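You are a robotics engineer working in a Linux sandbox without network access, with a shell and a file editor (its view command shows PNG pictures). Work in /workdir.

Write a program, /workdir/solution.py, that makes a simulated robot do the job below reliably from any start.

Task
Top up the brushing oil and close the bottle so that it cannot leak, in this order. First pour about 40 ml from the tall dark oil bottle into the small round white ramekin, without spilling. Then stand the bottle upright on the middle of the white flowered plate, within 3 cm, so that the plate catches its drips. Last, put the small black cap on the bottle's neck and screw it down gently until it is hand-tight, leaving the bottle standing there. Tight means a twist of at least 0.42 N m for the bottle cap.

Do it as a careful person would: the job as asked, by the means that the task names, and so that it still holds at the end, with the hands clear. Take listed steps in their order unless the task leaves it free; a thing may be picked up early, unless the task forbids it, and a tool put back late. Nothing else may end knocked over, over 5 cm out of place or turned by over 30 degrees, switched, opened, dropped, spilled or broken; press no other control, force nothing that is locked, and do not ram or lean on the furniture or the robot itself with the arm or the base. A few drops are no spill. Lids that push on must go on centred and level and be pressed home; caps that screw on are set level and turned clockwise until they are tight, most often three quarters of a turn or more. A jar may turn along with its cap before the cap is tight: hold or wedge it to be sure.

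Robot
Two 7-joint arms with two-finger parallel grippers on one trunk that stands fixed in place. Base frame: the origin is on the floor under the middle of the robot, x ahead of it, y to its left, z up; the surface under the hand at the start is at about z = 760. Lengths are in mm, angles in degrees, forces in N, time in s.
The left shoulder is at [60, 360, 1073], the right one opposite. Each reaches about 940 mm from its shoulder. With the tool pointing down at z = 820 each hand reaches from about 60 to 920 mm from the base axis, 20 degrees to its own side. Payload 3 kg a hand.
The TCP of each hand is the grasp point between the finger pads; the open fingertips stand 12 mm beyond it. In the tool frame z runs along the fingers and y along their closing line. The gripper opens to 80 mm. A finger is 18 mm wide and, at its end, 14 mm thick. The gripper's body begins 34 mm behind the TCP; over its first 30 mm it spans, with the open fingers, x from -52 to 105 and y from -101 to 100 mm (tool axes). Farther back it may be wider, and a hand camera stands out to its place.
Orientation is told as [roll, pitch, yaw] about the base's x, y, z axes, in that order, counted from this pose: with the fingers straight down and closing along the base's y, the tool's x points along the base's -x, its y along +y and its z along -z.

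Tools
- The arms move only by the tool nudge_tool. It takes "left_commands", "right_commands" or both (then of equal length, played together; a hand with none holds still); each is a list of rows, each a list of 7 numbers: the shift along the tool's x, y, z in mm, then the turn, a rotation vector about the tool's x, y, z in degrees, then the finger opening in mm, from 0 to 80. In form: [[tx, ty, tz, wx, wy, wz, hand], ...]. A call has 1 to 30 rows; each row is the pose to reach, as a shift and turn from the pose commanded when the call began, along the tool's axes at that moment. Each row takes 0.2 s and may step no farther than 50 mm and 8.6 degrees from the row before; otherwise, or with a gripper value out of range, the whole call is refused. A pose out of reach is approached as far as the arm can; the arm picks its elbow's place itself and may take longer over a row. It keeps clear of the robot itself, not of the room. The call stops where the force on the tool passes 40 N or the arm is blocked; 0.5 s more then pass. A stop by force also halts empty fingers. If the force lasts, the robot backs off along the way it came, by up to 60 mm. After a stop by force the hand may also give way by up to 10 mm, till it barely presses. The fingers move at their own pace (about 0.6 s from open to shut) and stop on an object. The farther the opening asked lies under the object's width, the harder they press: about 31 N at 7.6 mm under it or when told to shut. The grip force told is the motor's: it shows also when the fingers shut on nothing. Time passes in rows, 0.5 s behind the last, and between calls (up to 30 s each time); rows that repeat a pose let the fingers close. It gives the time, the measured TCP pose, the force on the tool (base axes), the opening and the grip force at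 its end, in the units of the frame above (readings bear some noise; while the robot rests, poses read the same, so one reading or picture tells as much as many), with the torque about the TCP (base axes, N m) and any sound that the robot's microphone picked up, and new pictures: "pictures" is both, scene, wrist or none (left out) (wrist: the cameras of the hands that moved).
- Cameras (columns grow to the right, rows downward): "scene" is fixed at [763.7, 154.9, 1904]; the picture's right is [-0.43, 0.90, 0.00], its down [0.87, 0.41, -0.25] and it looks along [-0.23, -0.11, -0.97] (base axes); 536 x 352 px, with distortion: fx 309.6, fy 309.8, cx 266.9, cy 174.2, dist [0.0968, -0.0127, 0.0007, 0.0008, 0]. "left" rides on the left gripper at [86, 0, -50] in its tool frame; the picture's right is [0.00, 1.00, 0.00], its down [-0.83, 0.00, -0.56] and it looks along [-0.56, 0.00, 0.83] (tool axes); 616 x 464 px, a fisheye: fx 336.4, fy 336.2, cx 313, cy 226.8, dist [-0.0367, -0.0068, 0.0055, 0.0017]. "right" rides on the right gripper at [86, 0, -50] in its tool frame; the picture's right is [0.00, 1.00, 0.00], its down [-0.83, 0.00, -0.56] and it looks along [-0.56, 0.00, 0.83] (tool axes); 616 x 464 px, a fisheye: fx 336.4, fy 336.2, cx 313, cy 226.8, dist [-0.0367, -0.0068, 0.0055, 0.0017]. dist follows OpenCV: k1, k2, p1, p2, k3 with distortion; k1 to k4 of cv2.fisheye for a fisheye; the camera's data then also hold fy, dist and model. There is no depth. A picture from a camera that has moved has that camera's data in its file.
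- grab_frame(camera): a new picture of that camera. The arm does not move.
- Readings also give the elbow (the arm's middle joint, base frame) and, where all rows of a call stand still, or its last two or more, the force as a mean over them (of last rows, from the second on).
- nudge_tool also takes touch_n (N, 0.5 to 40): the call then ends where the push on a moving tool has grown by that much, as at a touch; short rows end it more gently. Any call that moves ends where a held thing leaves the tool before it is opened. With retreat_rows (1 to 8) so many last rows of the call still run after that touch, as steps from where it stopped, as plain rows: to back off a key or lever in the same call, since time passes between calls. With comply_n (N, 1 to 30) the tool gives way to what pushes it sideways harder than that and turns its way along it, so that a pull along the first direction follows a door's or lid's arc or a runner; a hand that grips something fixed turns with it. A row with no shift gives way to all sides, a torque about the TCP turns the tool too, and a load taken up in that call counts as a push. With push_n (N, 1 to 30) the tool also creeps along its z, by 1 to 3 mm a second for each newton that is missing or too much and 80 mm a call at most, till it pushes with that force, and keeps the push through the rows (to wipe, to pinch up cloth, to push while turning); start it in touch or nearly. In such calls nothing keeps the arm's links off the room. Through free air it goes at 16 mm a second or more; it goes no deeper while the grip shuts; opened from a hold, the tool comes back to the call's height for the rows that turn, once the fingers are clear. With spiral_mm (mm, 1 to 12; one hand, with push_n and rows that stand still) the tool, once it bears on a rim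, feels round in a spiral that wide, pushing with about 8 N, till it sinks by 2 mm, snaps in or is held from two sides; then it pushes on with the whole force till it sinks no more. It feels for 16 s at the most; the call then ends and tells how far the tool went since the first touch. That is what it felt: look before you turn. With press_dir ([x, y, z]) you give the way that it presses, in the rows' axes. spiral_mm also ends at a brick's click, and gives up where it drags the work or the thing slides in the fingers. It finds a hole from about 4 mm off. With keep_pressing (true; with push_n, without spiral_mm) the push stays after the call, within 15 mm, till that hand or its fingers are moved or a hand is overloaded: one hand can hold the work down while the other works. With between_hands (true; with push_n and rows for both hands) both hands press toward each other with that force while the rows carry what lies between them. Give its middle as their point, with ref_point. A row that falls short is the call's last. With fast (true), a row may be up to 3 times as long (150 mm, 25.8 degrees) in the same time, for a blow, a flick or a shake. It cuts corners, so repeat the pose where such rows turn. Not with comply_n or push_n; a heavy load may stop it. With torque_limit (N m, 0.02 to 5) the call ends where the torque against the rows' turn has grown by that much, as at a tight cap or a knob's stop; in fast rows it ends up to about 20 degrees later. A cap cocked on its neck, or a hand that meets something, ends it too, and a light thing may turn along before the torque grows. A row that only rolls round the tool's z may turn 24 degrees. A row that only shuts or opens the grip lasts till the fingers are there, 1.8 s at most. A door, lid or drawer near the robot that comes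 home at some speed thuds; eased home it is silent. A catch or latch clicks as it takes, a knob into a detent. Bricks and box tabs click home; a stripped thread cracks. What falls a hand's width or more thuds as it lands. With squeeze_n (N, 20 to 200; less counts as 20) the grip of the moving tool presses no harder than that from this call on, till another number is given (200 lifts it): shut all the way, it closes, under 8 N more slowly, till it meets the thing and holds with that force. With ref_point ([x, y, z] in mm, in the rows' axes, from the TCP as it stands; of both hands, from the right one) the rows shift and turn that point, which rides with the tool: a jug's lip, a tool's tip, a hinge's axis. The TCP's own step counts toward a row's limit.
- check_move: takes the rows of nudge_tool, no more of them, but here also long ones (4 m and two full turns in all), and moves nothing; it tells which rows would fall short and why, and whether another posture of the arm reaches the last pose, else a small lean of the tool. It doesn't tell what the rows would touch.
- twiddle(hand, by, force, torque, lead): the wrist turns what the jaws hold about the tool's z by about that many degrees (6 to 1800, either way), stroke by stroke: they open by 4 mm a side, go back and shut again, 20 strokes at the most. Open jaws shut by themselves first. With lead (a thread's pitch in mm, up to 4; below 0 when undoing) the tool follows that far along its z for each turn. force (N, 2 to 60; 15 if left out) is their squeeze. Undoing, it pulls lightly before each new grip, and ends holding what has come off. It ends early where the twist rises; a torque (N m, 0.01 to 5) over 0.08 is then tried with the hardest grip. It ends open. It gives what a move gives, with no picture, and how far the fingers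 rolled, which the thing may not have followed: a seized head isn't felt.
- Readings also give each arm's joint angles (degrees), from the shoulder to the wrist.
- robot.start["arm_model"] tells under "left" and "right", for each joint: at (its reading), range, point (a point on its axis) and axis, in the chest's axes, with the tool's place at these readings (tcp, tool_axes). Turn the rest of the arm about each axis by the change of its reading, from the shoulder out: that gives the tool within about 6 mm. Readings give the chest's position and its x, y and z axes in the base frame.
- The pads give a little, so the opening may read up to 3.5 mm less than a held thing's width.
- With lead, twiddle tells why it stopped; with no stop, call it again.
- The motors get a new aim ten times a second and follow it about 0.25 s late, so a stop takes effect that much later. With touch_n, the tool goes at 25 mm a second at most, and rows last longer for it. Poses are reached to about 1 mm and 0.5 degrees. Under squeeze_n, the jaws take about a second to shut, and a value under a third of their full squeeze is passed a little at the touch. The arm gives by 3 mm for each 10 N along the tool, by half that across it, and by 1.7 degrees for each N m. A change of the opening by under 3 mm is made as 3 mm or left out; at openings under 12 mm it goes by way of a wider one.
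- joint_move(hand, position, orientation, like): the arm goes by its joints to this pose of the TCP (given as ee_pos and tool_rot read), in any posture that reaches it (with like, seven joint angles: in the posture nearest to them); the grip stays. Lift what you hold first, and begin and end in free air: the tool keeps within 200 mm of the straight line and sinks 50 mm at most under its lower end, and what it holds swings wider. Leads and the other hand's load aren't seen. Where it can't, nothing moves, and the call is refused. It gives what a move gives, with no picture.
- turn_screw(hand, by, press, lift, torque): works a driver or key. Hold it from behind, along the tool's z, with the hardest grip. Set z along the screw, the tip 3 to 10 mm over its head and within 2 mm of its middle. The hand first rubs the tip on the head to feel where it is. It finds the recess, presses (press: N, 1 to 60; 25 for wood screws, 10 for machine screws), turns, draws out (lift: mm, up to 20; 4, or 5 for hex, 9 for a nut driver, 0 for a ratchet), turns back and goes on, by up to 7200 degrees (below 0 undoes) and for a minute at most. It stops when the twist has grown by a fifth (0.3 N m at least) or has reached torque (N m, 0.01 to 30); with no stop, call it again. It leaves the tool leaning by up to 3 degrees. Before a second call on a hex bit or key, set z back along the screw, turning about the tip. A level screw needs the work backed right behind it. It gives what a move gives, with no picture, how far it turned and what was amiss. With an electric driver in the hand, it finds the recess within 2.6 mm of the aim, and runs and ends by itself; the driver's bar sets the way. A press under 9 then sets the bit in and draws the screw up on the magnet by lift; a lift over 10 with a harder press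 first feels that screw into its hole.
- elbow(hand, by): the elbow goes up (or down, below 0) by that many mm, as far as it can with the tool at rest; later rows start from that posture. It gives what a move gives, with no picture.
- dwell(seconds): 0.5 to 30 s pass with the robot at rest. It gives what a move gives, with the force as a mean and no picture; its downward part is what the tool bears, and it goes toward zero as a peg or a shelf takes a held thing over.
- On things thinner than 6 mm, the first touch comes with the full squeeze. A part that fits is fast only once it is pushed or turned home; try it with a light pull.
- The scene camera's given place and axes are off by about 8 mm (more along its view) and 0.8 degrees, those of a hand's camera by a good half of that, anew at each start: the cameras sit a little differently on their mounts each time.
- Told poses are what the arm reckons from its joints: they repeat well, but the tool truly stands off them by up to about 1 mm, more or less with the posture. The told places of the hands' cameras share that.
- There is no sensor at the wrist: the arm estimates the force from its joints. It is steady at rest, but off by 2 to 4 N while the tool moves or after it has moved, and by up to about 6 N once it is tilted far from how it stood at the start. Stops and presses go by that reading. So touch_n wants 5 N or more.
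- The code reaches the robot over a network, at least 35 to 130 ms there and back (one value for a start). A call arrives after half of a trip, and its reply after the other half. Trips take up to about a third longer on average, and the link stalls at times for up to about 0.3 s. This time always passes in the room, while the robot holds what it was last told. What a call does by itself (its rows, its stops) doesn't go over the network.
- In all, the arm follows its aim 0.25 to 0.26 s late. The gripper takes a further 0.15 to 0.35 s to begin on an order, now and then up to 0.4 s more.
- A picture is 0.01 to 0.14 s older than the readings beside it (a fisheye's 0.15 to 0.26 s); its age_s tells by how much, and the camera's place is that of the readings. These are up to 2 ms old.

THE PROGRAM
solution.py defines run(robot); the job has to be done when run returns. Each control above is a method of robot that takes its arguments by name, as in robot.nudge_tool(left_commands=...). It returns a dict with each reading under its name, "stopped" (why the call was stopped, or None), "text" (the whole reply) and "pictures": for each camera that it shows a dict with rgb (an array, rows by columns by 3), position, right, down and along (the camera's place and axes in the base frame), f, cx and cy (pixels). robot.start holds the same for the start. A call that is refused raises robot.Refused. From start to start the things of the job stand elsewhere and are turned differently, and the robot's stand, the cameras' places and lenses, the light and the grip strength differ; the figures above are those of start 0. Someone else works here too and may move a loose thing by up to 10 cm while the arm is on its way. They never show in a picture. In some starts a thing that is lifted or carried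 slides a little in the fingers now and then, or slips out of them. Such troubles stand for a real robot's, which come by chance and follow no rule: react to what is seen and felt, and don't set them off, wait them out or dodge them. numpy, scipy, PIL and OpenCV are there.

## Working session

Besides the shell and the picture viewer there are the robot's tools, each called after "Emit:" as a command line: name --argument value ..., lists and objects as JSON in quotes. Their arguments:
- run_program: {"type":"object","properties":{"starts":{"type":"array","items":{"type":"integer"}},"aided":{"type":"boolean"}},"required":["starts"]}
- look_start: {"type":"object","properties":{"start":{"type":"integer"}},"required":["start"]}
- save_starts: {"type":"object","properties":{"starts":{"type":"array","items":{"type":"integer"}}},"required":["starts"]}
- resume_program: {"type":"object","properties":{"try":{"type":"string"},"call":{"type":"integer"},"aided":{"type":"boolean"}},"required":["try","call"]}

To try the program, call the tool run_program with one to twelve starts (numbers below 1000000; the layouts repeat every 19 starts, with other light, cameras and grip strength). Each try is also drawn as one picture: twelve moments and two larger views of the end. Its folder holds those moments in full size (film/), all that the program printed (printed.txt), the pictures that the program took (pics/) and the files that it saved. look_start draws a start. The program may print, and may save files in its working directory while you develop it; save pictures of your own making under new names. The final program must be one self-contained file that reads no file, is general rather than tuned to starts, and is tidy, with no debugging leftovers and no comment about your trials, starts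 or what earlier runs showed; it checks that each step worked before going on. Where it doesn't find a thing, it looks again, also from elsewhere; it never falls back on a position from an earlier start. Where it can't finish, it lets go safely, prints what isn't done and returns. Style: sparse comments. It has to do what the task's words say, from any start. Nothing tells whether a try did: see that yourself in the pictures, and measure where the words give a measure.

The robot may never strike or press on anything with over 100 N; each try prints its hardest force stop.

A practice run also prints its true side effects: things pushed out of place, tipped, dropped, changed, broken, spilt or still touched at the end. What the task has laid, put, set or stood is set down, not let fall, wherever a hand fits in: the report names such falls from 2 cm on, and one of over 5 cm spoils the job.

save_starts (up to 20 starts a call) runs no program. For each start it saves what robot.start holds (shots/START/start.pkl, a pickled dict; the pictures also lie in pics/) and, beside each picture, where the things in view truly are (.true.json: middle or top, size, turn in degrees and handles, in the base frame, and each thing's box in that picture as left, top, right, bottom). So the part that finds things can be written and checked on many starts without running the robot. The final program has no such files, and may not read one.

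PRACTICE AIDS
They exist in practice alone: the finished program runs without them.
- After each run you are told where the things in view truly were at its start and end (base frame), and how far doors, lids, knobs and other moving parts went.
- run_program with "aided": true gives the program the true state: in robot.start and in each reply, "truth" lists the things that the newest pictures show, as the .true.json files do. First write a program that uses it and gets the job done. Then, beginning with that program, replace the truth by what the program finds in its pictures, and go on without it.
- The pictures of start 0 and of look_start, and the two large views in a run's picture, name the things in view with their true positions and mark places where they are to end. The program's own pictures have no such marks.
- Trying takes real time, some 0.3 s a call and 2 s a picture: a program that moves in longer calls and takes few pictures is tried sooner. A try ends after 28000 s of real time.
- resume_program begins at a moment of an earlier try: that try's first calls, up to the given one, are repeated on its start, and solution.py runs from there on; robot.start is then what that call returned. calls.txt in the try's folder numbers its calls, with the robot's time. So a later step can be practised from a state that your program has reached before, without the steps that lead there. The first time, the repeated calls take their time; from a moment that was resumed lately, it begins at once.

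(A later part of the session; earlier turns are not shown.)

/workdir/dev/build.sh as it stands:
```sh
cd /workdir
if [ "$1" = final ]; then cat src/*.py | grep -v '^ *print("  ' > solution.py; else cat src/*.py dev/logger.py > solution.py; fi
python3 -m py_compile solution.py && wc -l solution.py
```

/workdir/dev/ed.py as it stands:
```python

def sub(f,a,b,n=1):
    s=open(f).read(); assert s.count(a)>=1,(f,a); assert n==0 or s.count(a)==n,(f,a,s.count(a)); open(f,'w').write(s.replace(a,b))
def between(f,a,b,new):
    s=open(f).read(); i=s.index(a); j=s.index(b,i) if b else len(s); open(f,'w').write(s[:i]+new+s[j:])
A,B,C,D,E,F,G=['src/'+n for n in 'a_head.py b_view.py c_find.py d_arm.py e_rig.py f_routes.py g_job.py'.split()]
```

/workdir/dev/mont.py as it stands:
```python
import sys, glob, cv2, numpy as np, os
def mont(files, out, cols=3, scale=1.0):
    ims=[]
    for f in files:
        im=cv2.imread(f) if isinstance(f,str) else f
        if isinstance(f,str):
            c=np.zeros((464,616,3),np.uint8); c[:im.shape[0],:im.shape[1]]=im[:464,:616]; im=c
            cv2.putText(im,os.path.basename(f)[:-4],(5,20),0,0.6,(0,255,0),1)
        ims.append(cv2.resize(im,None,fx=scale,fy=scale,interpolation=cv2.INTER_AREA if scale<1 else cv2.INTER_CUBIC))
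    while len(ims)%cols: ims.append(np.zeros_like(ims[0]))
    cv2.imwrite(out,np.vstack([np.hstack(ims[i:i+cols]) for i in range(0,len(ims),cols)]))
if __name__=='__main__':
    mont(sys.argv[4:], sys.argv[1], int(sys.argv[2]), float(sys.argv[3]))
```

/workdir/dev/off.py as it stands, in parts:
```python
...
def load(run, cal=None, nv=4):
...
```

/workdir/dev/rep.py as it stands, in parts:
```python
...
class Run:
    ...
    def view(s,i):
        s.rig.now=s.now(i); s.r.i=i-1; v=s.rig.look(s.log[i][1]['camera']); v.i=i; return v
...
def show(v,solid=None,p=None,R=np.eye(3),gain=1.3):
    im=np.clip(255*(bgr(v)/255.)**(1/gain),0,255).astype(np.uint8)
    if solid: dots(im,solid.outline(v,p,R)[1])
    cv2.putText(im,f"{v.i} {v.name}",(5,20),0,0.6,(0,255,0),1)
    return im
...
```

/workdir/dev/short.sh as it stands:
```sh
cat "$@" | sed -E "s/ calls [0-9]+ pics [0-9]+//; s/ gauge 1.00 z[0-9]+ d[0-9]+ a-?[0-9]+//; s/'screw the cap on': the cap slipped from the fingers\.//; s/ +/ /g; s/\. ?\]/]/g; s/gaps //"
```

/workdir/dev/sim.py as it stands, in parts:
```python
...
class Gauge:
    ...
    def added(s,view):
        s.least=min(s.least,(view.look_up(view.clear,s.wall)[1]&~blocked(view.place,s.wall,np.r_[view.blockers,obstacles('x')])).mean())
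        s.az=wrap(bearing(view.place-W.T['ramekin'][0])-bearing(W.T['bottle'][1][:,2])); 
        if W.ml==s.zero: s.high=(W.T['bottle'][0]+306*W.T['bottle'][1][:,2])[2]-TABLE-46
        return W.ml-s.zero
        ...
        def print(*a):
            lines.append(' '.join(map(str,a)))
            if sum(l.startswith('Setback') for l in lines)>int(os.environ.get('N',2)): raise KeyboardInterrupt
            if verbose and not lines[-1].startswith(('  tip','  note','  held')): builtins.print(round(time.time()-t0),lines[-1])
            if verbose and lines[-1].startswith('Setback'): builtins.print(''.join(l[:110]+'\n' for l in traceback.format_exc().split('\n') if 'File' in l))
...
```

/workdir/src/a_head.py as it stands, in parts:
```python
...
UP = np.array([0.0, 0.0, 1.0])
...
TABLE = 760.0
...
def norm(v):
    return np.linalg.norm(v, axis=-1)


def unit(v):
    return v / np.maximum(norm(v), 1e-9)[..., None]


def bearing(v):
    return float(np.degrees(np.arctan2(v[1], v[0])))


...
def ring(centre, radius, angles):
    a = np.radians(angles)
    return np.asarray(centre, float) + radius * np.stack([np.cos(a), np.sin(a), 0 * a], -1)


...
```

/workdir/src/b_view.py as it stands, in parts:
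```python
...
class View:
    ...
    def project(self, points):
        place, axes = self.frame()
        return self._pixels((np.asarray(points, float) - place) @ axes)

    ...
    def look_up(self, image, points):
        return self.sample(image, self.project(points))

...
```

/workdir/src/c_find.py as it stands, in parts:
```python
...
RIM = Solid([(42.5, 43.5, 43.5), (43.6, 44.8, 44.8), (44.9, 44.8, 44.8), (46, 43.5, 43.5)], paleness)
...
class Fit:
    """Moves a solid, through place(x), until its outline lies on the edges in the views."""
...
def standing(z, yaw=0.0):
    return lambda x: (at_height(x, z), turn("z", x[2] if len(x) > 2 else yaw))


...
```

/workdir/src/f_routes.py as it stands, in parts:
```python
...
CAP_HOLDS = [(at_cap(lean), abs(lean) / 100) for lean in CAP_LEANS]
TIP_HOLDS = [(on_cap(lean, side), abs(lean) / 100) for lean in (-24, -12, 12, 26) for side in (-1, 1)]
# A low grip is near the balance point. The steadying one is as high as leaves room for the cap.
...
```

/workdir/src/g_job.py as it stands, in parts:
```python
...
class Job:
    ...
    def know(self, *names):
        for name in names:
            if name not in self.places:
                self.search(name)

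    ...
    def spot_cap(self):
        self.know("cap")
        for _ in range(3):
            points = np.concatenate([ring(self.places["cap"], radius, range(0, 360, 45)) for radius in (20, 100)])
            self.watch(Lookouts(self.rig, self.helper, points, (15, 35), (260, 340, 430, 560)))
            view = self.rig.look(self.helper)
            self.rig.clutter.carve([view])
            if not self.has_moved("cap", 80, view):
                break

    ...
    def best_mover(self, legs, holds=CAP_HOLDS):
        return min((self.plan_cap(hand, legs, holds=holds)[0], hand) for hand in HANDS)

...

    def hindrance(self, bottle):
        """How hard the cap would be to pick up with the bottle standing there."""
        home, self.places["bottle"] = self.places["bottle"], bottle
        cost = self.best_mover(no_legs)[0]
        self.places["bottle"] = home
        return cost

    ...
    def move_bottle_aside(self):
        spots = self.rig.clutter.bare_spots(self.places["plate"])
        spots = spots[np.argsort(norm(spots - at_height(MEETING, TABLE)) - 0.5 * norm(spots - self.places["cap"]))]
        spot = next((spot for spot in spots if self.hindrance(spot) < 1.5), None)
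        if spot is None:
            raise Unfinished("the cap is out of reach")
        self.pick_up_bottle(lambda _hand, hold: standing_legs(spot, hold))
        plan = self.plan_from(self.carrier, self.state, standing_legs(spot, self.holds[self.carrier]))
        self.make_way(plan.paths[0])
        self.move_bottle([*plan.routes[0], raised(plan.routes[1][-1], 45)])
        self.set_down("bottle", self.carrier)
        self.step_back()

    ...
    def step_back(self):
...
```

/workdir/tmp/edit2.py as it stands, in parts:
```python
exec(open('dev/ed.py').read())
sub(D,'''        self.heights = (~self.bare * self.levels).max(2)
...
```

```bash
cd /workdir && export OMP_NUM_THREADS=1 OPENBLAS_NUM_THREADS=1 && python3 - <<'E'
exec(open('dev/ed.py').read())
sub(F,'for lean in (-24, -12, 12, 26) for side','for lean in (-24, -12, 12, 26, 40) for side')
sub(G,'''    def hindrance(self, bottle):
        """How hard the cap would be to pick up with the bottle standing there."""
        home, self.places["bottle"] = self.places["bottle"], bottle
        cost = self.best_mover(no_legs)[0]
''','''    def hindrance(self, bottle, legs=no_legs, holds=CAP_HOLDS):
        """How hard the cap would be to get at with the bottle standing there."""
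        home, self.places["bottle"] = self.places["bottle"], bottle
        cost = self.best_mover(legs, holds)[0]
''')
sub(G,'''        spot = next((spot for spot in spots if self.hindrance(spot) < 1.5), None)
        if spot is None:
''','''        for spot in spots[:10]:
            if self.hindrance(spot) < 1.5 or self.hindrance(spot, self.drawing_legs, TIP_HOLDS) < 4:
                break
        else:
''')
sub(G,'''        self.know("cap")
        for _ in range(3):
            points''','''        self.know("cap")
        for _ in range(3):
            if not self.holds and norm(self.places["cap"] - self.rig.arms[self.helper].shoulder) > 1030:
                self.carrier = self.helper
                self.step_back()
            points''')
E
sh dev/build.sh; (FAST=1 N=1 python3 dev/sim.py 10 6 9 > tmp/o.txt &  FAST=1 N=1 python3 dev/sim.py 11 2 12 13 > tmp/o2.txt; wait; sh dev/short.sh tmp/o.txt tmp/o2.txt); cat src/b_view.py src/c_find.py
```

```text
1874 solution.py
10 6 42s [14. 12] lrlcrl ok [909. 169] mill [138. -71] drawn Done.
10 9 42s [-1. 78] lrlcl ok [871. 73] mill [102. -67] HIT draw_cap_out<move_cap_aside<ready_cap<close_bottle<run drawn 'screw the cap on': the left arm found no free way. GAVE UP
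11 2 20s [6. 3] llr ok [866. -7] mill [ 98. -197] drawn Done.
11 12 30s [18. 53] up [882. 153] mill [ 63. -37] CAP WRONG 'screw the cap on': the cap is out of reach. GAVE UP
11 13 33s [ 83. 113] up [881. 70] mill [ 62. -71] CAP WRONG 'screw the cap on': the cap is out of reach. GAVE UP
# ---------------------------------------------------------------- cameras

class View:
    """A picture with its camera; mount is that camera's shared correction (turn, shift)."""

    def __init__(self, name, picture, mount, readings, blockers=NO_BALLS):
        self.name, self.mount, self.blockers = name, mount, blockers
        self.tool = tool_pose(readings, name) if name in HANDS else None
        self.opening = readings.get(f"{name}_gripper_width")
        self.rgb = np.asarray(picture["rgb"]).astype(np.float32)
        self.told_place = np.array(picture["position"], float)
        self.told_axes = Rotation.from_matrix(
            np.array([picture[k] for k in ("right", "down", "along")], float).T).as_matrix()
        self.focal = np.array([picture["f"], picture.get("fy", picture["f"])], float)
        self.middle = np.array([picture["cx"], picture["cy"]], float)
        self.fisheye = picture.get("model") == "fisheye"
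        self.dist = np.zeros(5)
        self.dist[:len(picture.get("dist", []))] = picture.get("dist", [])
        self.clear = self._clear_mask(self.opening)
        self.shades = {}

    def frame(self):
        return self.told_place + self.told_axes @ self.mount[3:], self.told_axes @ from_rotvec(self.mount[:3])

    @property
    def place(self):
        return self.frame()[0]

    def _pixels(self, local):
        x, y, z = np.moveaxis(local, -1, 0)
        k = self.dist
        if self.fisheye:
            r = np.maximum(np.hypot(x, y), 1e-9)
            t = np.arctan2(r, z)
            t2 = t * t
            scale = t * (1 + t2 * (k[0] + t2 * (k[1] + t2 * (k[2] + t2 * k[3])))) / r
            u, v = x * scale, y * scale
        else:
            z = np.maximum(z, 0.6 * np.hypot(x, y) + 1e-9)
            x, y = x / z, y / z
            r2 = x * x + y * y
            scale = 1 + r2 * (k[0] + r2 * (k[1] + r2 * k[4]))
            u = x * scale + 2 * k[2] * x * y + k[3] * (r2 + 2 * x * x)
            v = y * scale + k[2] * (r2 + 2 * y * y) + 2 * k[3] * x * y
        return np.stack([u, v], -1) * self.focal + self.middle

    def project(self, points):
        place, axes = self.frame()
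        return self._pixels((np.asarray(points, float) - place) @ axes)

    def local_rays(self, pixels):
        flat = ((np.asarray(pixels, float) - self.middle) / self.focal).reshape(-1, 1, 2)
        if self.fisheye:
            xy = cv2.fisheye.undistortPoints(flat, np.eye(3), self.dist[:4])
        else:
            xy = cv2.undistortPoints(flat, np.eye(3), self.dist)
        return unit(np.c_[xy[:, 0], np.ones(len(xy))])

    def _clear_mask(self, opening):
        """Pixels that show the room, not the lens's dark corners or the camera's own hand."""
        rows, cols = self.rgb.shape[:2]
        mask = np.zeros((rows, cols), np.uint8)
        mask[3:-3, 3:-3] = 1
        if self.name in HANDS:
            v, u = np.mgrid[:rows, :cols]
            mask[np.hypot(u - self.middle[0], v - self.middle[1]) > self.focal[0]] = 0
            blocks = [((-12, 12), (side * (opening / 2 - 7), side * (opening / 2 + 19)), (-12, 17)) for side in (-1, 1)]
            blocks += [((-13, 15), (side * (opening / 2 - 3), side * (opening / 2 + 31)), (-40, -8)) for side in (-1, 1)]
            blocks += [((-20, 20), (y, y + 20), (-60, -29)) for y in range(-110, 110, 20)]
            for block in blocks:
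                corners = (np.array(list(itertools.product(*block))) - LENS) @ LENS_AXES
                cv2.fillConvexPoly(mask, cv2.convexHull(self._pixels(corners).astype(np.int32)), 0)
        return mask.astype(np.float32)

    def sample(self, image, pixels):
        """Values of an image at pixels of any shape, and whether each lies in clear view."""
        shape = pixels.shape[:-1]
        count = int(np.prod(shape))
        where = np.zeros((count // 1024 + 1, 1024, 2), np.float32)
        where.reshape(-1, 2)[:count] = np.clip(pixels.reshape(-1, 2), -50, 5000)
        values, clear = (cv2.remap(i, where, None, cv2.INTER_LINEAR) for i in (image, self.clear))
        values = values.reshape(-1, *image.shape[2:])[:count].reshape(*shape, *image.shape[2:])
        return values, clear.ravel()[:count].reshape(shape) > 0.99

    def look_up(self, image, points):
        return self.sample(image, self.project(points))

    def shaded(self, shade, blur):
        if (shade, blur) not in self.shades:
            self.shades[shade, blur] = cv2.GaussianBlur(shade(self), (0, 0), blur)
        return self.shades[shade, blur]

    def shows(self, local):
        return self.sample(self.clear, self._pixels(local))[1]


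LENS = np.array([86.0, 0.0, -50.0])
LENS_AXES = turn("y", -34.2) @ turn("z", 90)
PAD_CORNER = (8.8, 9.4, -5.6)


def peak(values):
    """Index of the largest value, refined between its neighbours."""
    i = int(np.clip(np.argmax(values), 1, len(values) - 2))
    a, b, c = values[i - 1:i + 2]
    return i + float(np.clip(0.5 * (a - c) / min(a - 2 * b + c, -1e-9), -1, 1))


def pad_corners(view):
    """Rays to the outer rear corners of the black pads and their known places, in camera axes."""
    p, R = view.tool
    light = np.log(view.rgb.mean(2) + 8)
    step, rays, places = 0.25, [], []
    offsets = np.arange(-24, 24, step)
    dz, dy = np.meshgrid(offsets, offsets, indexing="ij")

    def mean_over(image, ys, zs):
        box = ((dy > ys[0]) & (dy < ys[1]) & (dz > zs[0]) & (dz < zs[1])).astype(np.float32)
        return cv2.filter2D(image, -1, box / box.sum())

    for side in (-1, 1):
        def place(y, z):
            local = np.broadcast_arrays(PAD_CORNER[0], side * (view.opening / 2 + PAD_CORNER[1] + y), PAD_CORNER[2] + z)
            return p + np.stack(local, -1) @ R.T

        flat = view.look_up(light, place(dy, dz))[0]
        pad = mean_over(flat, (-6, -0.5), (1, 12))
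        rough = np.sqrt(np.maximum(mean_over(flat * flat, (-6, -0.5), (1, 12)) - pad * pad, 0))
        beside, behind = mean_over(flat, (0.5, 3.5), (1, 12)) - pad, mean_over(flat, (-3, 2), (-3, -0.5)) - pad
        score = np.minimum(beside, behind) + 0.3 * (beside + behind) - 2 * rough - 9 * (np.hypot(dy, dz) > 17)
        i, j = np.unravel_index(np.argmax(score), score.shape)
        if score[i, j] < 0.15:
            return None
        y, z, fine = offsets[j], offsets[i], np.arange(-2.5, 2.5, 0.1)
        for _ in range(2):
            across = view.look_up(view.rgb, place(y + fine[:, None], z + np.arange(2, 10)))[0].mean((1, 2))
            y += fine[0] + 0.1 * peak(ndimage.gaussian_filter1d(across, 3, order=1))
            along = view.look_up(view.rgb, place(y + np.arange(-3.5, -0.9, 0.5), z + fine[:, None]))[0].mean((1, 2))
            z += fine[0] + 0.1 * peak(-ndimage.gaussian_filter1d(along, 3, order=1))
        rays.append(view.local_rays(view.project(place(y, z)))[0])
        places.append((place(0, 0) - view.told_place) @ view.told_axes)
    return np.array(rays), np.array(places)


def agreed_corners(views):
    """The pad corners on which most pictures of one hand agree."""
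    found = np.array([c for c in map(pad_corners, views) if c is not None])
    if len(found) < 2:
        return None
    rays = []
    for seen in found[:, 0].transpose(1, 0, 2):
        agree = norm(seen[:, None] - seen) < 0.006
        best = agree[np.argmax(agree.sum(1))]
        if best.sum() < 2:
            return None
        rays.append(seen[best].mean(0))
    return np.array(rays), found[:, 1].mean(0)


def fit_mounts(mounts, corners, fits=()):
    """Corrects the hand cameras, so that they agree with the pads and with each other on things seen."""
    spread = np.tile([0.35] * 3 + [3.0] * 3, 2)

    def residuals(x):
        out = [x[:12] / spread]
        for hand, mount in zip(HANDS, x[:12].reshape(2, 6)):
            mounts[hand][:] = mount
            if corners[hand]:
                rays, places = corners[hand]
                out.append((unit(places - mount[3:]) @ from_rotvec(mount[:3]) - rays).ravel() / 0.0007)
        for fit, shift in zip(fits, x[12:].reshape(-1, 2)):
            miss = fit.misses(fit.p + at_height(shift, 0), fit.R)
            out.append(0.6 * np.sign(miss) * np.sqrt(np.log1p((miss / 1.5) ** 2)))
        return np.concatenate(out)

    residuals(least_squares(residuals, np.r_[mounts["left"], mounts["right"], np.zeros(2 * len(fits))]).x)


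# ---------------------------------------------------------------- finding things

def darkness(view):
    """High for black things, also where they shine; low for wood and for other colours."""
    red, green, blue = view.rgb.transpose(2, 0, 1)
    return -np.log(np.max([red - 0.5 * blue, blue - 0.6 * red, green - 0.6 * blue], axis=0) + 15)


def dullness(view):
    """Like darkness, but stays high where a black thing mirrors a lamp."""
    red, green, blue = view.rgb.transpose(2, 0, 1)
    return -np.log(np.max([red - 0.9 * blue, blue - 0.9 * red, 0.15 * green], axis=0) + 30)


def paleness(view):
    return np.log(view.rgb[..., 2] + 60)


class Solid:
    """A stack of rounded squares, each given as (height, half width, corner radius)."""

    def __init__(self, sections, shade):
        sections = np.array(sections, float)
        rows = [[sections[0, 0], 1, 1]]
        for a, b in zip(sections, sections[1:]):
            rows.extend(np.linspace(a, b, int(np.ceil(norm(b - a) / 5)), endpoint=False))
        z, half, corner = np.array(rows + [sections[-1], [sections[-1, 0], 1, 1]]).T[..., None]
        flat = np.linspace(-1, 1, 10)[1:-1] if (half > corner).any() else []
        quarter = [((1, 0, 0), (1, y, 0)) for y in flat] + [(toward(a), (1, 1, 0)) for a in np.arange(3, 90, 6)]
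        u, side = np.concatenate([np.array(quarter) @ turn("z", a).T for a in range(0, 360, 90)]).transpose(1, 0, 2)
        self.mesh = (half - corner)[..., None] * side + corner[..., None] * u + z[..., None] * UP
        rise = unit(np.diff(self.mesh, axis=0))
        rise = np.concatenate([rise[:1], rise[1:] + rise[:-1], rise[-1:]])
        self.normals = unit(np.cross(np.cross(UP, u), rise))
        self.shade = shade

    def outline(self, view, p, R):
        """Points of the outer outline in the solid's axes, with their pixels and outward ways."""
        facing = (self.normals * unit((view.place - p) @ R - self.mesh)).sum(-1, keepdims=True)
        table = np.concatenate([self.mesh, self.normals, facing], -1)
        found = []
        for a, b in ((table, np.roll(table, 1, 1)), (table[1:], table[:-1])):
            cross = a[..., 6] * b[..., 6] < 0
            a, b = a[cross], b[cross]
            mix = a + (b - a) * (a[:, 6:] / (a[:, 6:] - b[:, 6:]))
            for middle, edge in ((a, b), (b, a)):
                on_end = norm(middle[:, :2]) < 2
                mix[on_end, :3] = edge[on_end, :3]
            found.append(mix)
        found = np.concatenate(found)
        pixels = view.project(found[:, :3] @ R.T + p)
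        outward = unit(view.project((found[:, :3] + 0.2 * found[:, 3:6]) @ R.T + p) - pixels)
        filled = np.zeros(view.clear.shape, np.float32)
        rings = np.clip(view.project(self.mesh @ R.T + p), -3000, 3000).round().astype(np.int32)
        for i in range(len(rings) - 1):
            cv2.fillConvexPoly(filled, cv2.convexHull(rings[i:i + 2].reshape(-1, 2)), 1)
        inside, clear = view.sample(filled, pixels + 2.5 * outward)
        keep = np.flatnonzero(clear & (inside < 0.5) & ~blocked(view.place, found[:, :3] @ R.T + p, view.blockers))
        keep = keep[np.unique(np.round(pixels[keep] / 1.5), axis=0, return_index=True)[1]]
        return found[keep, :3], pixels[keep], outward[keep]


BOTTLE = Solid([(0, 25, 9), (1.5, 28, 12), (5, 29, 12), (210, 29, 12), (220, 28.4, 13), (230, 26.2, 16), (238, 22.5, 18),
                (245, 17.8, 17), (251, 15, 15), (259, 13.8, 13.8), (286, 13.3, 13.3), (288, 15.1, 15.1),
                (291.5, 15.1, 15.1), (293, 13.4, 13.4), (304.5, 13.4, 13.4), (305.7, 12.3, 12.3)], darkness)
CAP = Solid([(0, 16.3, 16.3), (0.3, 16.6, 16.6), (17, 16.6, 16.6), (18, 15.8, 15.8)], dullness)
MILL = Solid([(0, 27.5, 27.5), (20, 27.5, 27.5), (70, 24, 24), (125, 25, 25), (155, 26, 26), (168, 17, 17)], darkness)
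RIM = Solid([(42.5, 43.5, 43.5), (43.6, 44.8, 44.8), (44.9, 44.8, 44.8), (46, 43.5, 43.5)], paleness)
PLATE = Solid([(15, 93.5, 93.5), (16, 95, 95), (17, 95, 95), (18, 93.5, 93.5)], paleness)
BOTTLE_HEIGHT, CAP_HEIGHT, CAP_RADIUS, RIM_HEIGHT, PLATE_FLOOR = 306.0, 18.0, 16.6, 46.0, 5.0


class Fit:
    """Moves a solid, through place(x), until its outline lies on the edges in the views."""

    def __init__(self, solid, views, place, x, spread, reaches=(9, 5, 3, 3)):
        shades = [view.shaded(solid.shade, 0.7) for view in views]
        first = self.x = np.array(x, float)
        bounds = first - 3 * np.array(spread), first + 3 * np.array(spread)
        for reach in reaches:
            self.edges = [(v, *self._edges(solid, v, shade, *place(self.x), reach)) for v, shade in zip(views, shades)]
            self.strong = np.concatenate([edges[4] for edges in self.edges])
            if self.strong.sum() < 10:
                self.support, self.count = 0.0, 0
                break
            self.x = least_squares(lambda x: np.r_[self.misses(*place(x)), (x - first) / spread], self.x,
                                   bounds=bounds, loss="cauchy", f_scale=reach / 4, x_scale=spread, max_nfev=8).x
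            self.count = int((abs(self.misses(*place(self.x))) < 0.6 * reach).sum())
            self.support = self.count / len(self.strong)
        self.p, self.R = place(self.x)

    def misses(self, p, R):
        return np.concatenate([((view.project(points @ R.T + p) - target) * outward).sum(1)
                               for view, points, target, outward, _ in self.edges])[self.strong]

    def closeness(self):
        return np.exp(-self.misses(self.p, self.R) ** 2).sum() / max(len(self.strong), 1)

    @staticmethod
    def _edges(solid, view, shade, p, R, reach):
        points, pixels, outward = solid.outline(view, p, R)
        zoom = np.maximum(260 / norm(points @ R.T + p - view.place), 1)[:, None]
        steps = np.arange(-reach - 1, reach + 1.1, 0.25)
        values, clear = view.sample(shade, pixels[:, None] + steps[:, None] * (zoom * outward)[:, None])
        fall = (values[:, :-8] - values[:, 8:]) * clear[:, :-8] * clear[:, 8:]
        steps = steps[4:-4]
        best = np.argmax(fall * (1 - 0.3 * (steps / reach) ** 4), axis=1)
        strong = fall[np.arange(len(best)), best] > 0.09
        return points, pixels + steps[best, None] * zoom * outward, outward / zoom, strong


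def standing(z, yaw=0.0):
    return lambda x: (at_height(x, z), turn("z", x[2] if len(x) > 2 else yaw))


def best_spots(score, points, count, apart):
    score, spots = score.copy(), []
    for _ in range(count):
        i = np.unravel_index(np.argmax(score), score.shape)
        spots.append((points[i], float(score[i])))
        score[norm(points - points[i]) < apart] = -9
    return spots


def disc_spots(views, shade, height, inner, outer, area, count=3):
    """Where a round patch stands out from all that surrounds it."""
    step = 2.5
    points = grid(step, TABLE + height, [(low - outer, high + outer) for low, high in area])
    ways = ring((0, 0, 0), -1 / step, np.arange(0, 360, 22.5))[:, :2]
    total, weight = np.zeros((2, len(ways), *points.shape[:2]), np.float32)
    for view in views:
        values, clear = view.look_up(view.shaded(shade, 0.7), points)
        for k, way in enumerate(ways):
            a, b = (tuple(np.round(way * r).astype(int)) for r in (inner, outer))
            seen = np.roll(clear, a, (0, 1)) & np.roll(clear, b, (0, 1))
            total[k] += seen * np.clip(np.roll(values, a, (0, 1)) - np.roll(values, b, (0, 1)), -0.5, 0.6)
            weight[k] += seen
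    contrast = np.sort(total / (weight + 0.25 * len(views)), axis=0)
    inside = (slice(int(outer / step), -int(outer / step)),) * 2
    return best_spots((contrast.mean(0) + contrast[2])[inside] / 2, points[inside], count, outer)


def fit_round(solid):
    return lambda views, p: Fit(solid, views, standing(p[2]), p[:2], [20, 20])


def fit_cap(views, p):
    """The cap may stand on either end or, once dropped, lie on its side."""
    def lying(x):
        return at_height(x, p[2] + CAP_RADIUS) - CAP_HEIGHT / 2 * toward(x[2]), turn("z", x[2]) @ turn("y", 90)

    fit = fit_round(CAP)(views, p)
    others = [Fit(CAP, views, lying, [*p[:2], heading], [20, 20, 30]) for heading in range(0, 180, 36) if fit.closeness() < 0.7]
    return max([fit, *others], key=lambda other: other.closeness() + 0.15 * (other is fit))


def looks_hollow(view, cap):
    """An upturned cap shows a rim that is lighter than its inside."""
    rings = np.array([ring(cap + CAP_HEIGHT * UP, radius, range(0, 360, 10)) for radius in (11, 12, 14, 15)])
    light, clear = view.look_up(np.log(view.rgb.mean(2) + 10), rings)
    contrast = np.percentile(light[2:].max(0) - light[:2].min(0), 25)
    print("  hollow", round(contrast, 2), round(norm(view.place - cap)))
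    return clear.all() and contrast > np.interp(norm(view.place - cap), [160, 260], [0.3, 0.15])


def best_fit(fitter, views, spots, least):
    fits = [(fitter(views, at_height(p, TABLE)), score) for p, score in spots if score > 0.12]
    fits = [(fit.support * score, fit) for fit, score in fits if fit.support > least and fit.count >= 25]
    return max(fits, key=lambda f: f[0])[1] if fits else None


def find_plate(views, area=AREA):
    return best_fit(fit_round(PLATE), views, disc_spots(views, paleness, 17, 89, 102, area), 0.5)


def find_ramekin(views, area=AREA):
    return best_fit(fit_round(RIM), views, disc_spots(views, paleness, 45, 41.5, 51, area), 0.55)


def find_cap(views, area=AREA):
    return best_fit(fit_cap, views, disc_spots(views, darkness, 12, 9, 27, area, 5), 0.5 + 0.25 / len(views))


def column_spots(views, rungs, area, count):
    """Where something dark stands upright; rungs are (height, distance that lies beside it)."""
    points = grid(8.0, TABLE, area)
    total, weight = np.zeros((2, *points.shape[:2]), np.float32)
    for view in views:
        shade = view.shaded(darkness, 1.5)
        across = unit(np.cross(UP, points - view.place))
        for height, beside in rungs:
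            values, clear = view.look_up(shade, np.stack([points + height * UP + k * beside * across for k in (0, -1, 1)]))
            seen = clear.all(0)
            total += seen * np.clip(values[0] - values[1:].max(0), -0.3, 0.7)
            weight += seen
    return best_spots(total / (weight + 0.3 * len(rungs) * len(views)), points, count, 50)


def fit_bottle(views, p):
    fits = [Fit(BOTTLE, views, standing(p[2]), [*p[:2], yaw], [30, 30, 60], (12, 6, 3, 2)) for yaw in (0, 22, 45, 67)]
    return max(fits, key=lambda fit: fit.support)


def find_bottle(views, area=AREA):
    rungs = [(h, 48) for h in (25, 80, 135, 200)] + [(h, 25) for h in (268, 280, 292)]
    for p, score in column_spots(views, rungs, area, 2):
        fit = fit_bottle(views, p)
        if score > 0.2 and fit.support > 0.5 and fit.count > 60:
            return fit
    return None


def find_mill(views, bottle):
    spots = column_spots(views, [(h, 42) for h in (40, 80, 120, 150)], AREA, 5)
    return best_fit(fit_round(MILL), views, [(p, 1.0) for p, _ in spots if norm((p - bottle)[:2]) > 55], 0.55)
```

```bash
cd /workdir && python3 - <<'E'
import glob,re,numpy as np
for f in sorted(glob.glob('runs/0[12]*/debug.txt')):
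    t=open(f).read()
    out=[]
    for n in ('bottle','cap','plate','ramekin'):
        s=t
        if n=='bottle': s=t.split('  held')[0]
        if n=='cap': s=re.split('slipped|set down cap| seat ',t)[0]
        P=[np.array(re.findall(r'-?[\d.]+',m)[:2],float) for m in re.findall(rf'note {n} \(array\(\[(.*?)\]',s)]
        if len(P)>1:
            d=np.linalg.norm(np.diff(P,axis=0),axis=1).max()
            if d>14: out.append((n,round(d)))
    if out: print(f,out)
E
```

```text
runs/027_start117/debug.txt [('cap', 68)]
```

```bash
cd /workdir && export OMP_NUM_THREADS=1 OPENBLAS_NUM_THREADS=1 && (timeout 3000 python3 dev/sim.py 0 > tmp/s0.txt 2>&1 &); ls dev; grep -l -i "38" dev/*.py | head -20; cat dev/rep.py | head -40; grep -h Poured runs/02[68]*/printed.txt | sort | uniq -c; grep " tip " runs/028_start123/debug.txt | tail -22
```

```text
build.sh
dump.py
e1.py
e10.py
e11.py
e2.py
e3.py
e30.py
e31.py
e32.py
e4.py
e40.py
e41.py
e42.py
e43.py
e5.py
e6.py
e7.py
e8.py
e9.py
ed.py
fake.py
kin0.py
lib0.py
logger.py
mont.py
off.py
prep.py
rep.py
shifts.py
short.sh
sim.py
slips.py
t1.py
t10.py
t11.py
t12.py
t13.py
t14.py
t14b.py
t15.py
t16.py
t2.py
t20.py
t21.py
t22.py
t23.py
t24.py
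t25.py
t26.py
t27.py
t28.py
t29.py
t3.py
t30.py
t31.py
t32.py
t33.py
t34.py
t35.py
t36.py
t37.py
t38.py
t39.py
t4.py
t40.py
t41.py
t42.py
t43.py
t44.py
t45.py
t46.py
t47.py
t48.py
t49.py
t5.py
t50.py
t51.py
t52.py
t6.py
t7.py
t8.py
t9.py
truemoves.py
walls.py
dev/e1.py
dev/e10.py
dev/e2.py
dev/e4.py
dev/e5.py
dev/e6.py
dev/e8.py
dev/sim.py
dev/t10.py
dev/t16.py
dev/t2.py
dev/t24.py
dev/t36.py
dev/t42.py
dev/t43.py
dev/t5.py
dev/t51.py
dev/t9.py
exec(open('/workdir/dev/off.py').read())
class Replay:
    class Refused(Exception): pass
    def __init__(s,run):
        s.log=pickle.load(open(f'/workdir/runs/{run}/log.pkl','rb')); s.start=s.log[0][2]; s.i=0
    def __getattr__(s,name):
        def call(**kw):
            s.i+=1; n,k,o=s.log[s.i]; assert n==name,(s.i,n,name); return o
        return call
class Run:
    def __init__(s,run):
        s.r=Replay(run); s.log=s.r.log; s.job=Job(s.r); s.rig=s.job.rig
        f=f'/workdir/runs/{run}/survey.pkl'
        if os.path.exists(f):
            m,pl,bare,yaw=pickle.load(open(f,'rb'))
            for h in HANDS: s.rig.mounts[h][:]=m[h]
            s.job.places.update(pl); s.job.bottle_yaw=yaw; s.rig.clutter=Clutter([],s.job.places); s.rig.clutter.bare=bare; s.rig.clutter.carve([])
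        else:
            s.job.free_cap=lambda:None; s.job.survey(); pickle.dump((s.rig.mounts,s.job.places,s.rig.clutter.bare,s.job.bottle_yaw),open(f,'wb'))
    def now(s,i):
        while not (isinstance(s.log[i][2],dict) and 'left_ee_pos' in s.log[i][2]): i-=1
        return s.log[i][2]
    def view(s,i):
        s.rig.now=s.now(i); s.r.i=i-1; v=s.rig.look(s.log[i][1]['camera']); v.i=i; return v
    def truth(s,i,name):
        for t in s.log[i][2].get('truth') or []:
            if name in t['name']: return t
def show(v,solid=None,p=None,R=np.eye(3),gain=1.3):
    im=np.clip(255*(bgr(v)/255.)**(1/gain),0,255).astype(np.uint8)
    if solid: dots(im,solid.outline(v,p,R)[1])
    cv2.putText(im,f"{v.i} {v.name}",(5,20),0,0.6,(0,255,0),1)
    return im
def true_bottle(r,i,hand):
    """True pose of the held bottle, from its true centre and tilt, taking the swing to be about the closing axis."""
    t=r.truth(i,'olive oil bottle'); p,R=tool_pose(r.now(i),hand)
    best=min(np.arange(-15,15,.1),key=lambda a:abs(np.degrees(np.arccos(min(1,(R@at_bottle(134).R.T@turn('y',a))[2,2])))-t['tilt'])+.05*abs(a))
    A=R@at_bottle(134).R.T@turn('y',best); return np.array(t['centre'])-153*A[:,2],A
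      2 Poured 37 ml.
      6 Poured 38 ml.
      9 Poured 39 ml.
      6 Poured 40 ml.
      1 Poured 42 ml.
[80]   tip 82.54 96.2 -0.2 15.1 0.84
[82]   tip 83.2 97.3 -0.2 15.1 0.87
[84]   tip 83.78 98.3 -0.0 15.14 0.92
[86]   tip 84.31 99.3 -0.6 15.02 0.86
[88]   tip 84.81 100.3 0.1 15.16 0.84
[90]   tip 85.31 101.3 -0.4 15.06 0.84
[92]   tip 85.81 102.3 0.2 15.19 0.83
[94]   tip 86.31 103.4 0.2 15.18 0.87
[96]   tip 86.81 104.4 0.3 15.21 0.83
[98]   tip 87.31 105.4 2.7 15.73 0.87
[100]   tip 87.53 106.4 7.5 16.79 0.81
[102]   tip 87.53 107.5 11.5 17.67 0.81
[104]   tip 87.46 108.5 15.7 18.62 0.83
[106]   tip 87.41 109.5 19.1 19.35 0.74
[108]   tip 87.38 110.5 21.2 19.81 0.84
[110]   tip 87.46 111.5 23.6 20.35 0.9
[112]   tip 87.58 112.5 26.6 21.01 0.9
[114]   tip 87.65 113.5 29.4 21.62 0.84
[116]   tip 87.62 114.5 33.3 22.49 0.81
[118]   tip 87.49 115.5 34.8 22.82 0.89
[120]   tip 87.42 116.6 38.2 23.57 0.81
[122]   tip 80.42 119.8 37.1 23.33 0.81
```

```bash
cd /workdir && export OMP_NUM_THREADS=1 OPENBLAS_NUM_THREADS=1 && cat > dev/e44.py <<'E'
exec(open('dev/rep.py').read())
import re,builtins
print=lambda *a:None
ims=[]
for s in (121,122,123,125,126,130):
    run=f'028_start{s}'; r=Run(run)
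    idx=[int(x) for x in re.findall(r'\[(\d+)\]   tip',open(f'runs/{run}/debug.txt').read())]
    res=[]
    for i in (idx[1],idx[-1]):
        v=r.view(i)
        rim=Fit(RIM,[v],lambda x:(np.array(x),np.eye(3)),r.job.places['ramekin'],[10,10,5]); c=rim.p
        ang=bearing(c-v.place)+np.arange(-72,73,3.); H=np.arange(6,38,.1)
        blue=cv2.GaussianBlur(v.rgb[...,2],(0,0),.7); best=[]
        for R in np.arange(33,44,.25):
            g=ndimage.gaussian_filter1d(v.look_up(blue,ring(c,R,ang)[:,None]+H[:,None]*UP)[0],4,axis=1,order=1)
            m=unit(np.maximum(g,0)).mean(0); best.append((m.max(),R,H[m.argmax()]))
        _,R,h=max(best); res.append((R,h))
        im=show(v); px=v.project(c+25*UP).astype(int); w=80; x0,y0=max(px[0]-w,0),max(px[1]-w,0)
        im=cv2.resize(im[y0:y0+2*w,x0:x0+2*w],None,fx=2,fy=2,interpolation=cv2.INTER_CUBIC)
        for q in v.project(ring(c+h*UP,R,ang[::3])): cv2.circle(im,tuple(((q+.5-[x0,y0])*2-.5).round().astype(int)),0,(0,0,255),1)
        ims.append(im)
    (r0,h0),(r1,h1)=res
    builtins.print(s,np.round(res,1).tolist(),'z',round(c[2],1),'vol',round(np.pi*(h1-h0)*(r0*r0+r0*r1+r1*r1)/3000,1),re.findall('Poured \d+',open(f'runs/{run}/debug.txt').read()))
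cv2.imwrite('tmp/o.png',np.vstack([np.hstack(ims[i:i+4]) for i in (0,4,8)]))
E
python3 dev/e44.py 2>&1 | tail
```

```text
/workdir/dev/e44.py:23: SyntaxWarning: invalid escape sequence '\d'
  builtins.print(s,np.round(res,1).tolist(),'z',round(c[2],1),'vol',round(np.pi*(h1-h0)*(r0*r0+r0*r1+r1*r1)/3000,1),re.findall('Poured \d+',open(f'runs/{run}/debug.txt').read()))
121 [[34.8, 18.7], [35.0, 27.4]] z 762.7 vol 33.2 ['Poured 39']
122 [[36.0, 17.5], [36.5, 25.0]] z 762.0 vol 31.0 ['Poured 38']
123 [[36.2, 16.5], [36.5, 24.5]] z 762.6 vol 33.3 ['Poured 37']
125 [[35.5, 17.3], [34.0, 27.4]] z 760.5 vol 38.3 ['Poured 39']
126 [[37.2, 16.0], [36.2, 25.4]] z 761.3 vol 39.9 ['Poured 39']
130 [[35.0, 17.4], [35.0, 25.9]] z 761.5 vol 32.7 ['Poured 39']
```

View /workdir/tmp/o.png

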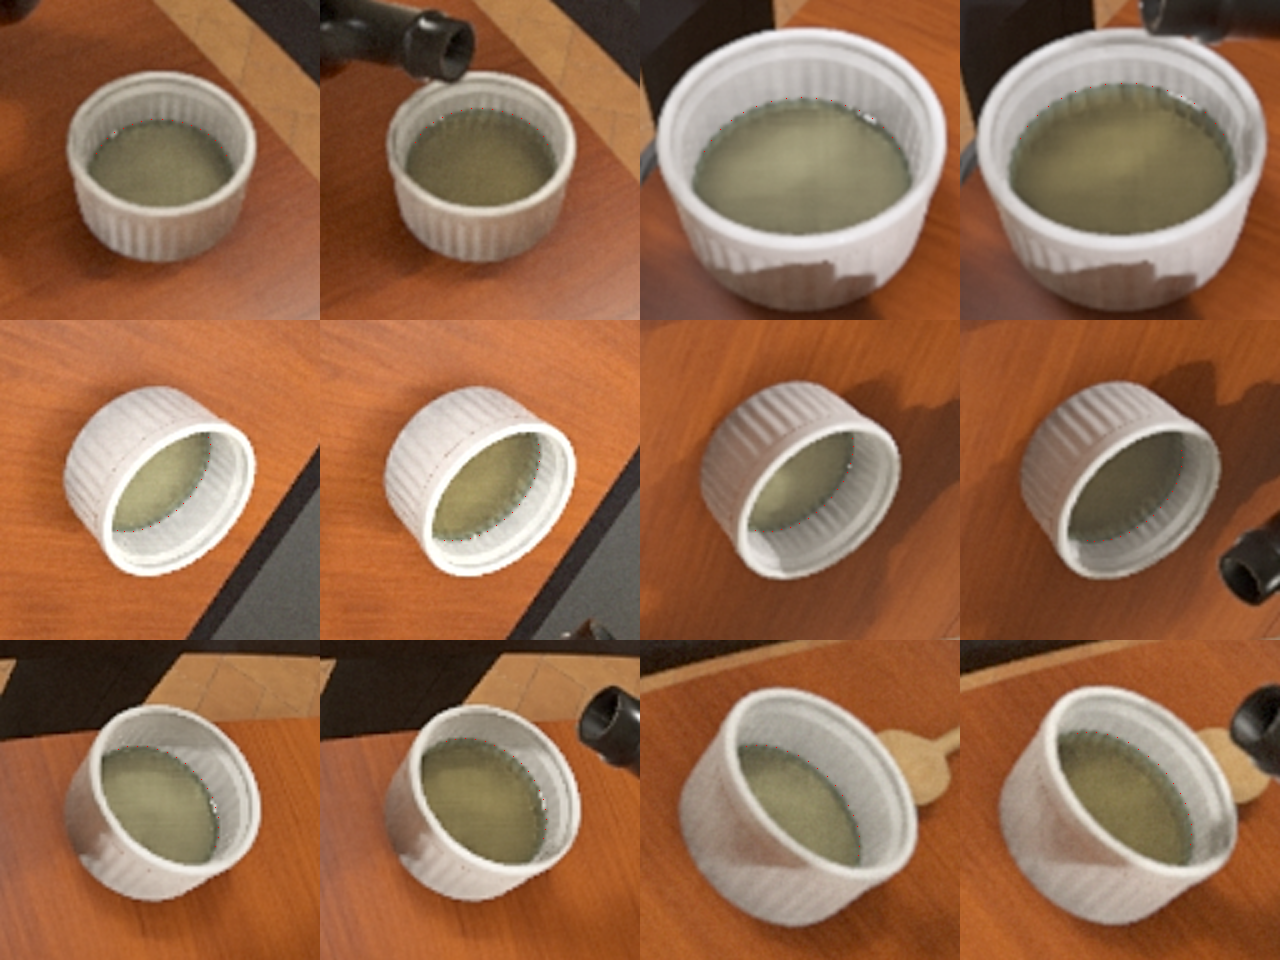

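```bash
cd /workdir && grep -l dwell dev/*.py; grep -c dwell runs/*/calls.txt | grep -v ":0"; for f in $(grep -l dwell dev/e*.py); do echo "== $f"; grep -n -B3 -A6 dwell $f | cut -c1-170 | head -40; done
```

```text
dev/e1.py
dev/e4.py
dev/sim.py
runs/002_start0/calls.txt:1
runs/006_start0/calls.txt:42
== dev/e1.py
17-    R = down(90,20)
18-    o = b.move('right', look_pose([385,54,765],R,300), R, pictures='both', tag='plate'); b.show('right')
19-    o = b.rec(robot.grab_frame(camera='left')); print(o['text']); print(o.keys())
20:    o = b.rec(robot.dwell(seconds=1)); print(o['text']); print(o.keys())
21-    b.save()
== dev/e4.py
7-    pl,Rl = aim([384,-246,790],az+180-60,35,200,10)
8-    b.path('left',[(pl,Rl)],pictures='both'); b.show('left','obs')
9-    for k in range(6):
10:        o=b.rec(robot.dwell(seconds=[0.5,0.5,2,2,10,10][k])); print(o['clock'],o['right_mean force'])
11-    for t in [86,88,90,92]:
12-        o = b.move('right',*pose(t),tag=str(t))
13-        for k in range(9):
14-            b.rec(robot.grab_frame(camera='left'),str(t))
15:            o=b.rec(robot.dwell(seconds=[1,1,1,1,2,2,4,8,8][k]),str(t)); print(t,o['clock'],o['right_mean force'][2],o['right_torque'],o['right_tool_rot'][1])
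16-    o = b.path('right',[pose(80),pose(75)],pictures='both')
17-    o=b.rec(robot.grab_frame(camera='left'),'end')
18-    b.save()
```

```bash
cd /workdir && cut -c1-100 runs/006_start0/printed.txt | head -60; grep -l "006" dev/*.py; cat dev/t9.py | head -30; cat dev/t10.py | head -30
```

```text
obs 48.7 [395.3, -227.1, 922.4] [0.0, -10.6, -120.1] F [0.2, 0.9, -0.9] T [-0.24, 0.05, -0.04] w 80.
49.7 [-0.13, 2.38, -8.74]
50.8 [-0.13, 2.39, -8.78]
53.3 [-0.14, 2.4, -8.8]
55.9 [-0.18, 2.41, -8.82]
66.4 [-0.18, 2.4, -8.8]
77.0 [-0.21, 2.42, -8.78]
86 79.3 -8.14 [-0.12, 0.16, -0.2] 3.7
86 80.9 -8.14 [-0.13, 0.15, -0.18] 3.7
86 82.5 -8.15 [-0.14, 0.16, -0.2] 3.7
86 84.1 -8.16 [-0.13, 0.16, -0.2] 3.7
86 86.7 -8.19 [-0.12, 0.16, -0.19] 3.7
86 89.3 -8.16 [-0.14, 0.16, -0.2] 3.7
86 93.9 -8.15 [-0.14, 0.16, -0.2] 3.7
86 102.5 -8.14 [-0.14, 0.17, -0.2] 3.7
86 111.1 -8.12 [-0.13, 0.18, -0.19] 3.7
88 113.4 -9.0 [0.11, -0.04, -0.18] 2.3
88 115.0 -8.97 [0.1, -0.05, -0.18] 2.3
88 116.6 -8.94 [0.11, -0.05, -0.18] 2.3
88 118.2 -8.91 [0.1, -0.04, -0.18] 2.3
88 120.8 -8.9 [0.12, -0.04, -0.17] 2.3
88 123.4 -8.87 [0.09, -0.05, -0.18] 2.3
88 128.0 -8.78 [0.1, -0.05, -0.17] 2.3
88 136.6 -8.77 [0.09, -0.05, -0.19] 2.3
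88 145.2 -8.72 [0.09, -0.03, -0.16] 2.3
90 147.6 -7.54 [-0.17, -0.01, -0.06] 0.0
90 149.2 -7.39 [-0.16, 0.01, -0.05] 0.0
90 150.8 -7.3 [-0.15, -0.03, -0.06] 0.0
90 152.4 -7.26 [-0.16, -0.01, -0.06] 0.0
90 155.0 -7.14 [-0.15, 0.0, -0.04] 0.0
90 157.6 -7.06 [-0.17, 0.01, -0.04] 0.0
90 162.2 -6.97 [-0.16, 0.01, -0.04] 0.0
90 170.8 -6.86 [-0.15, 0.0, -0.04] 0.0
90 179.4 -6.83 [-0.16, 0.01, -0.04] 0.0
92 181.7 -5.78 [-0.22, -0.11, -0.16] -2.1
92 183.3 -5.65 [-0.21, -0.13, -0.15] -2.1
92 184.9 -5.56 [-0.21, -0.11, -0.16] -2.1
92 186.5 -5.48 [-0.19, -0.11, -0.14] -2.1
92 189.1 -5.4 [-0.2, -0.1, -0.17] -2.1
92 191.7 -5.37 [-0.21, -0.12, -0.17] -2.1
92 196.3 -5.31 [-0.2, -0.09, -0.16] -2.1
92 204.9 -5.23 [-0.21, -0.1, -0.16] -2.1
92 213.5 -5.2 [-0.22, -0.09, -0.15] -2.1
dev/t10.py
dev/t9.py
exec(open('dev/off.py').read())
cal=pickle.load(open('tmp/cal0.pkl','rb'))
cal,views,truth=load('006_start0',cal)
L=[v for v in views if v.name=='left']
print(len(L),truth.get('oil dish'))
ims=[]
for i in [0,9,12,15,17,18,20,22,24,27,30,37]:
    v=L[i]; c=v.project([384,-246,795]); im,o=crop(v,c,85,2.2)
    cv2.putText(im,f"{i} {v.tag} {v.o['clock']}",(5,20),0,0.6,(0,255,0),1); ims.append(im)
mont(ims,'tmp/m.png',4)
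exec(open('dev/off.py').read())
cal=pickle.load(open('tmp/cal0.pkl','rb'))
cal,views,truth=load('006_start0',cal)
L=[v for v in views if v.name=='left']
v=L[0]
f=Fit(RIM,[v],standing(TABLE),[384,-246],[30,30]); print(f.p,f.support)
f3=Fit(RIM,[v],lambda x:(x,np.eye(3)),[384,-246,760],[30,30,30]); print(f3.p,f3.support)
c=f.p
far=bearing(c-v.place)
def edge(v,r,z):
    ang=far+np.arange(-75,76,2.0)
    zs=np.arange(2,46,0.2)
    blue=cv2.GaussianBlur(v.rgb[...,2],(0,0),0.7)
    pts=ring(c,r,ang)[:,None]+zs[:,None]*UP
    val,clear=v.look_up(blue,pts)
    val=np.log(val+20)
    d=ndimage.gaussian_filter1d(val,3,axis=1,order=1)
    d*=abs(zs-z)<5
    k=np.array([peak(x) for x in d])
    zz=zs[0]+0.2*k
    return ring(c,r,ang)+zz[:,None]*UP
r,z=37.5,10
ims=[]
for i,v in enumerate(L[:33]):
    for it in range(3):
        P=edge(v,r,z); rays=unit(P-v.place)
        def res(x):
            q=v.place+rays*((TABLE+x[1]-v.place[2])/rays[:,2:])
            return norm(q[:,:2]-c[:2])-x[0]
        s=least_squares(res,[r,z],loss='cauchy',f_scale=0.5); r,z=s.x
```

```bash
cd /workdir && export OMP_NUM_THREADS=1 OPENBLAS_NUM_THREADS=1 && cat > dev/e45.py <<'E'
exec(open('dev/off.py').read())
cal=pickle.load(open('tmp/cal0.pkl','rb'))
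log=pickle.load(open('runs/006_start0/log.pkl','rb'))
print(type(log),len(log),type(log[0]),cal if isinstance(cal,dict) else type(cal))
E
python3 dev/e45.py; cat dev/off.py | head -40; ls runs/006_start0
```

```text
<class 'list'> 85 <class 'tuple'> {'left': array([-0.11, -0.01, -0.24,  0.94, -0.82, -5.65]), 'right': array([-0.12,  0.09, -0.12,  4.55, -3.33,  3.62]), 'scene': array([0., 0., 0., 0., 0., 0.])}
import glob, pickle, time, sys, os
for f in sorted(glob.glob('/workdir/src/[a-y]*.py')): exec(compile(open(f).read(), f, 'exec'))
sys.path.insert(0,'/workdir/dev')
from mont import mont
np.set_printoptions(precision=2, suppress=True, linewidth=200)
def load(run, cal=None, nv=4):
    log = pickle.load(open(f'/workdir/runs/{run}/log.pkl','rb')); own=cal is None; cal = cal or {n:np.zeros(6) for n in (*HANDS,'scene')}; views=[]; truth={}; last=None
    for tag,o in log:
        if 'clock' in o: last=o
        for t in o.get('truth') or []: truth[t['name']]=t
        for n,p in o.get('pictures',{}).items():
            v=View(n,p,cal[n],last); v.tag=tag; v.truth=dict(truth); v.o=last; views.append(v)
    if own:
        use={h:[v for v in views if v.name==h and v.opening>79][:nv] for h in HANDS}
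        corners={h:agreed_corners(use[h]) for h in HANDS}
        fit_mounts(cal,corners); use=use['left']+use['right']
        for _ in range(2): fit_mounts(cal,corners,[f for f in (find_plate(use),find_ramekin(use),find_bottle(use)) if f])
    return cal,views,truth
def bgr(v): return np.ascontiguousarray(v.rgb[...,::-1]).astype(np.uint8)
def dots(im,px,col=(0,255,0),s=1,o=(0,0)):
    for u,w in np.reshape(px,(-1,2)):
        if np.isfinite(u) and abs(u)<5000 and abs(w)<5000: cv2.circle(im,(int(((u-o[0]+.5)*s-.5)*16),int(((w-o[1]+.5)*s-.5)*16)),12,col,-1,cv2.LINE_AA,4)
    return im
def crop(v,c,r,s,gain=1):
    o=np.round(c).astype(int)-r
    im=cv2.warpAffine(np.clip(255*(bgr(v)/255.)**(1/gain),0,255).astype(np.uint8),np.float32([[s,0,(-o[0]+.5)*s-.5],[0,s,(-o[1]+.5)*s-.5]]),(int(2*r*s),int(2*r*s)),flags=cv2.INTER_CUBIC)
    return im,o
calls.txt
film
film.png
log.pkl
pics
printed.txt
solution.py
```

```bash
cd /workdir && export OMP_NUM_THREADS=1 OPENBLAS_NUM_THREADS=1 && cat > dev/e45.py <<'E'
exec(open('dev/off.py').read())
cal=pickle.load(open('tmp/cal0.pkl','rb'))
cal,views,truth=load('006_start0',cal)
L=[v for v in views if v.name=='left']
f=Fit(RIM,[L[0]],standing(TABLE),[384,-246],[30,30]); g=Gauge(L[0],f.p)
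rows=[]
for v in L[1:31]:
    a=g.added(v); F=v.o.get('right_mean force',[0,0,0])[2]; print(v.tag,v.o['clock'],round(g.levels[-1],2),round(a,1),F); rows.append((v.tag,a,F))
for tag in ('88','90'):
    r=np.array([x[1:] for x in rows if x[0]==tag][1:]); print(tag,np.polyfit(r[:,0],r[:,1],1)[0]/9.81e-3,'g per gauge ml')
E
python3 dev/e45.py
```

```text
86 77.7 15.27 0.0 0
86 79.3 15.62 0.8 -8.14
86 80.9 15.58 0.4 -8.14
86 82.5 15.65 0.5 -8.15
86 84.1 15.64 0.4 -8.16
86 86.7 15.65 0.4 -8.19
86 89.3 15.58 0.1 -8.16
86 93.9 15.67 0.5 -8.15
86 102.5 15.48 -0.4 -8.14
88 111.8 15.54 -0.1 0
88 113.4 16.92 6.1 -9.0
88 115.0 17.74 9.9 -8.97
88 116.6 18.41 12.9 -8.94
88 118.2 18.99 15.5 -8.91
88 120.8 19.45 17.6 -8.9
88 123.4 20.09 20.5 -8.87
88 128.0 19.6 18.3 -8.78
88 136.6 19.68 18.6 -8.77
90 146.0 20.08 20.5 0
90 147.6 24.79 41.8 -7.54
90 149.2 28.08 56.8 -7.39
90 150.8 30.28 66.7 -7.3
90 152.4 32.03 74.7 -7.26
90 155.0 34.28 84.9 -7.14
90 157.6 35.7 91.3 -7.06
90 162.2 37.76 100.7 -6.97
90 170.8 37.17 98.0 -6.86
92 180.1 38.77 105.3 0
92 181.7 38.23 102.8 -5.78
92 183.3 38.72 105.0 -5.65
88 1.406141843160924 g per gauge ml
90 1.0795220957150176 g per gauge ml
```

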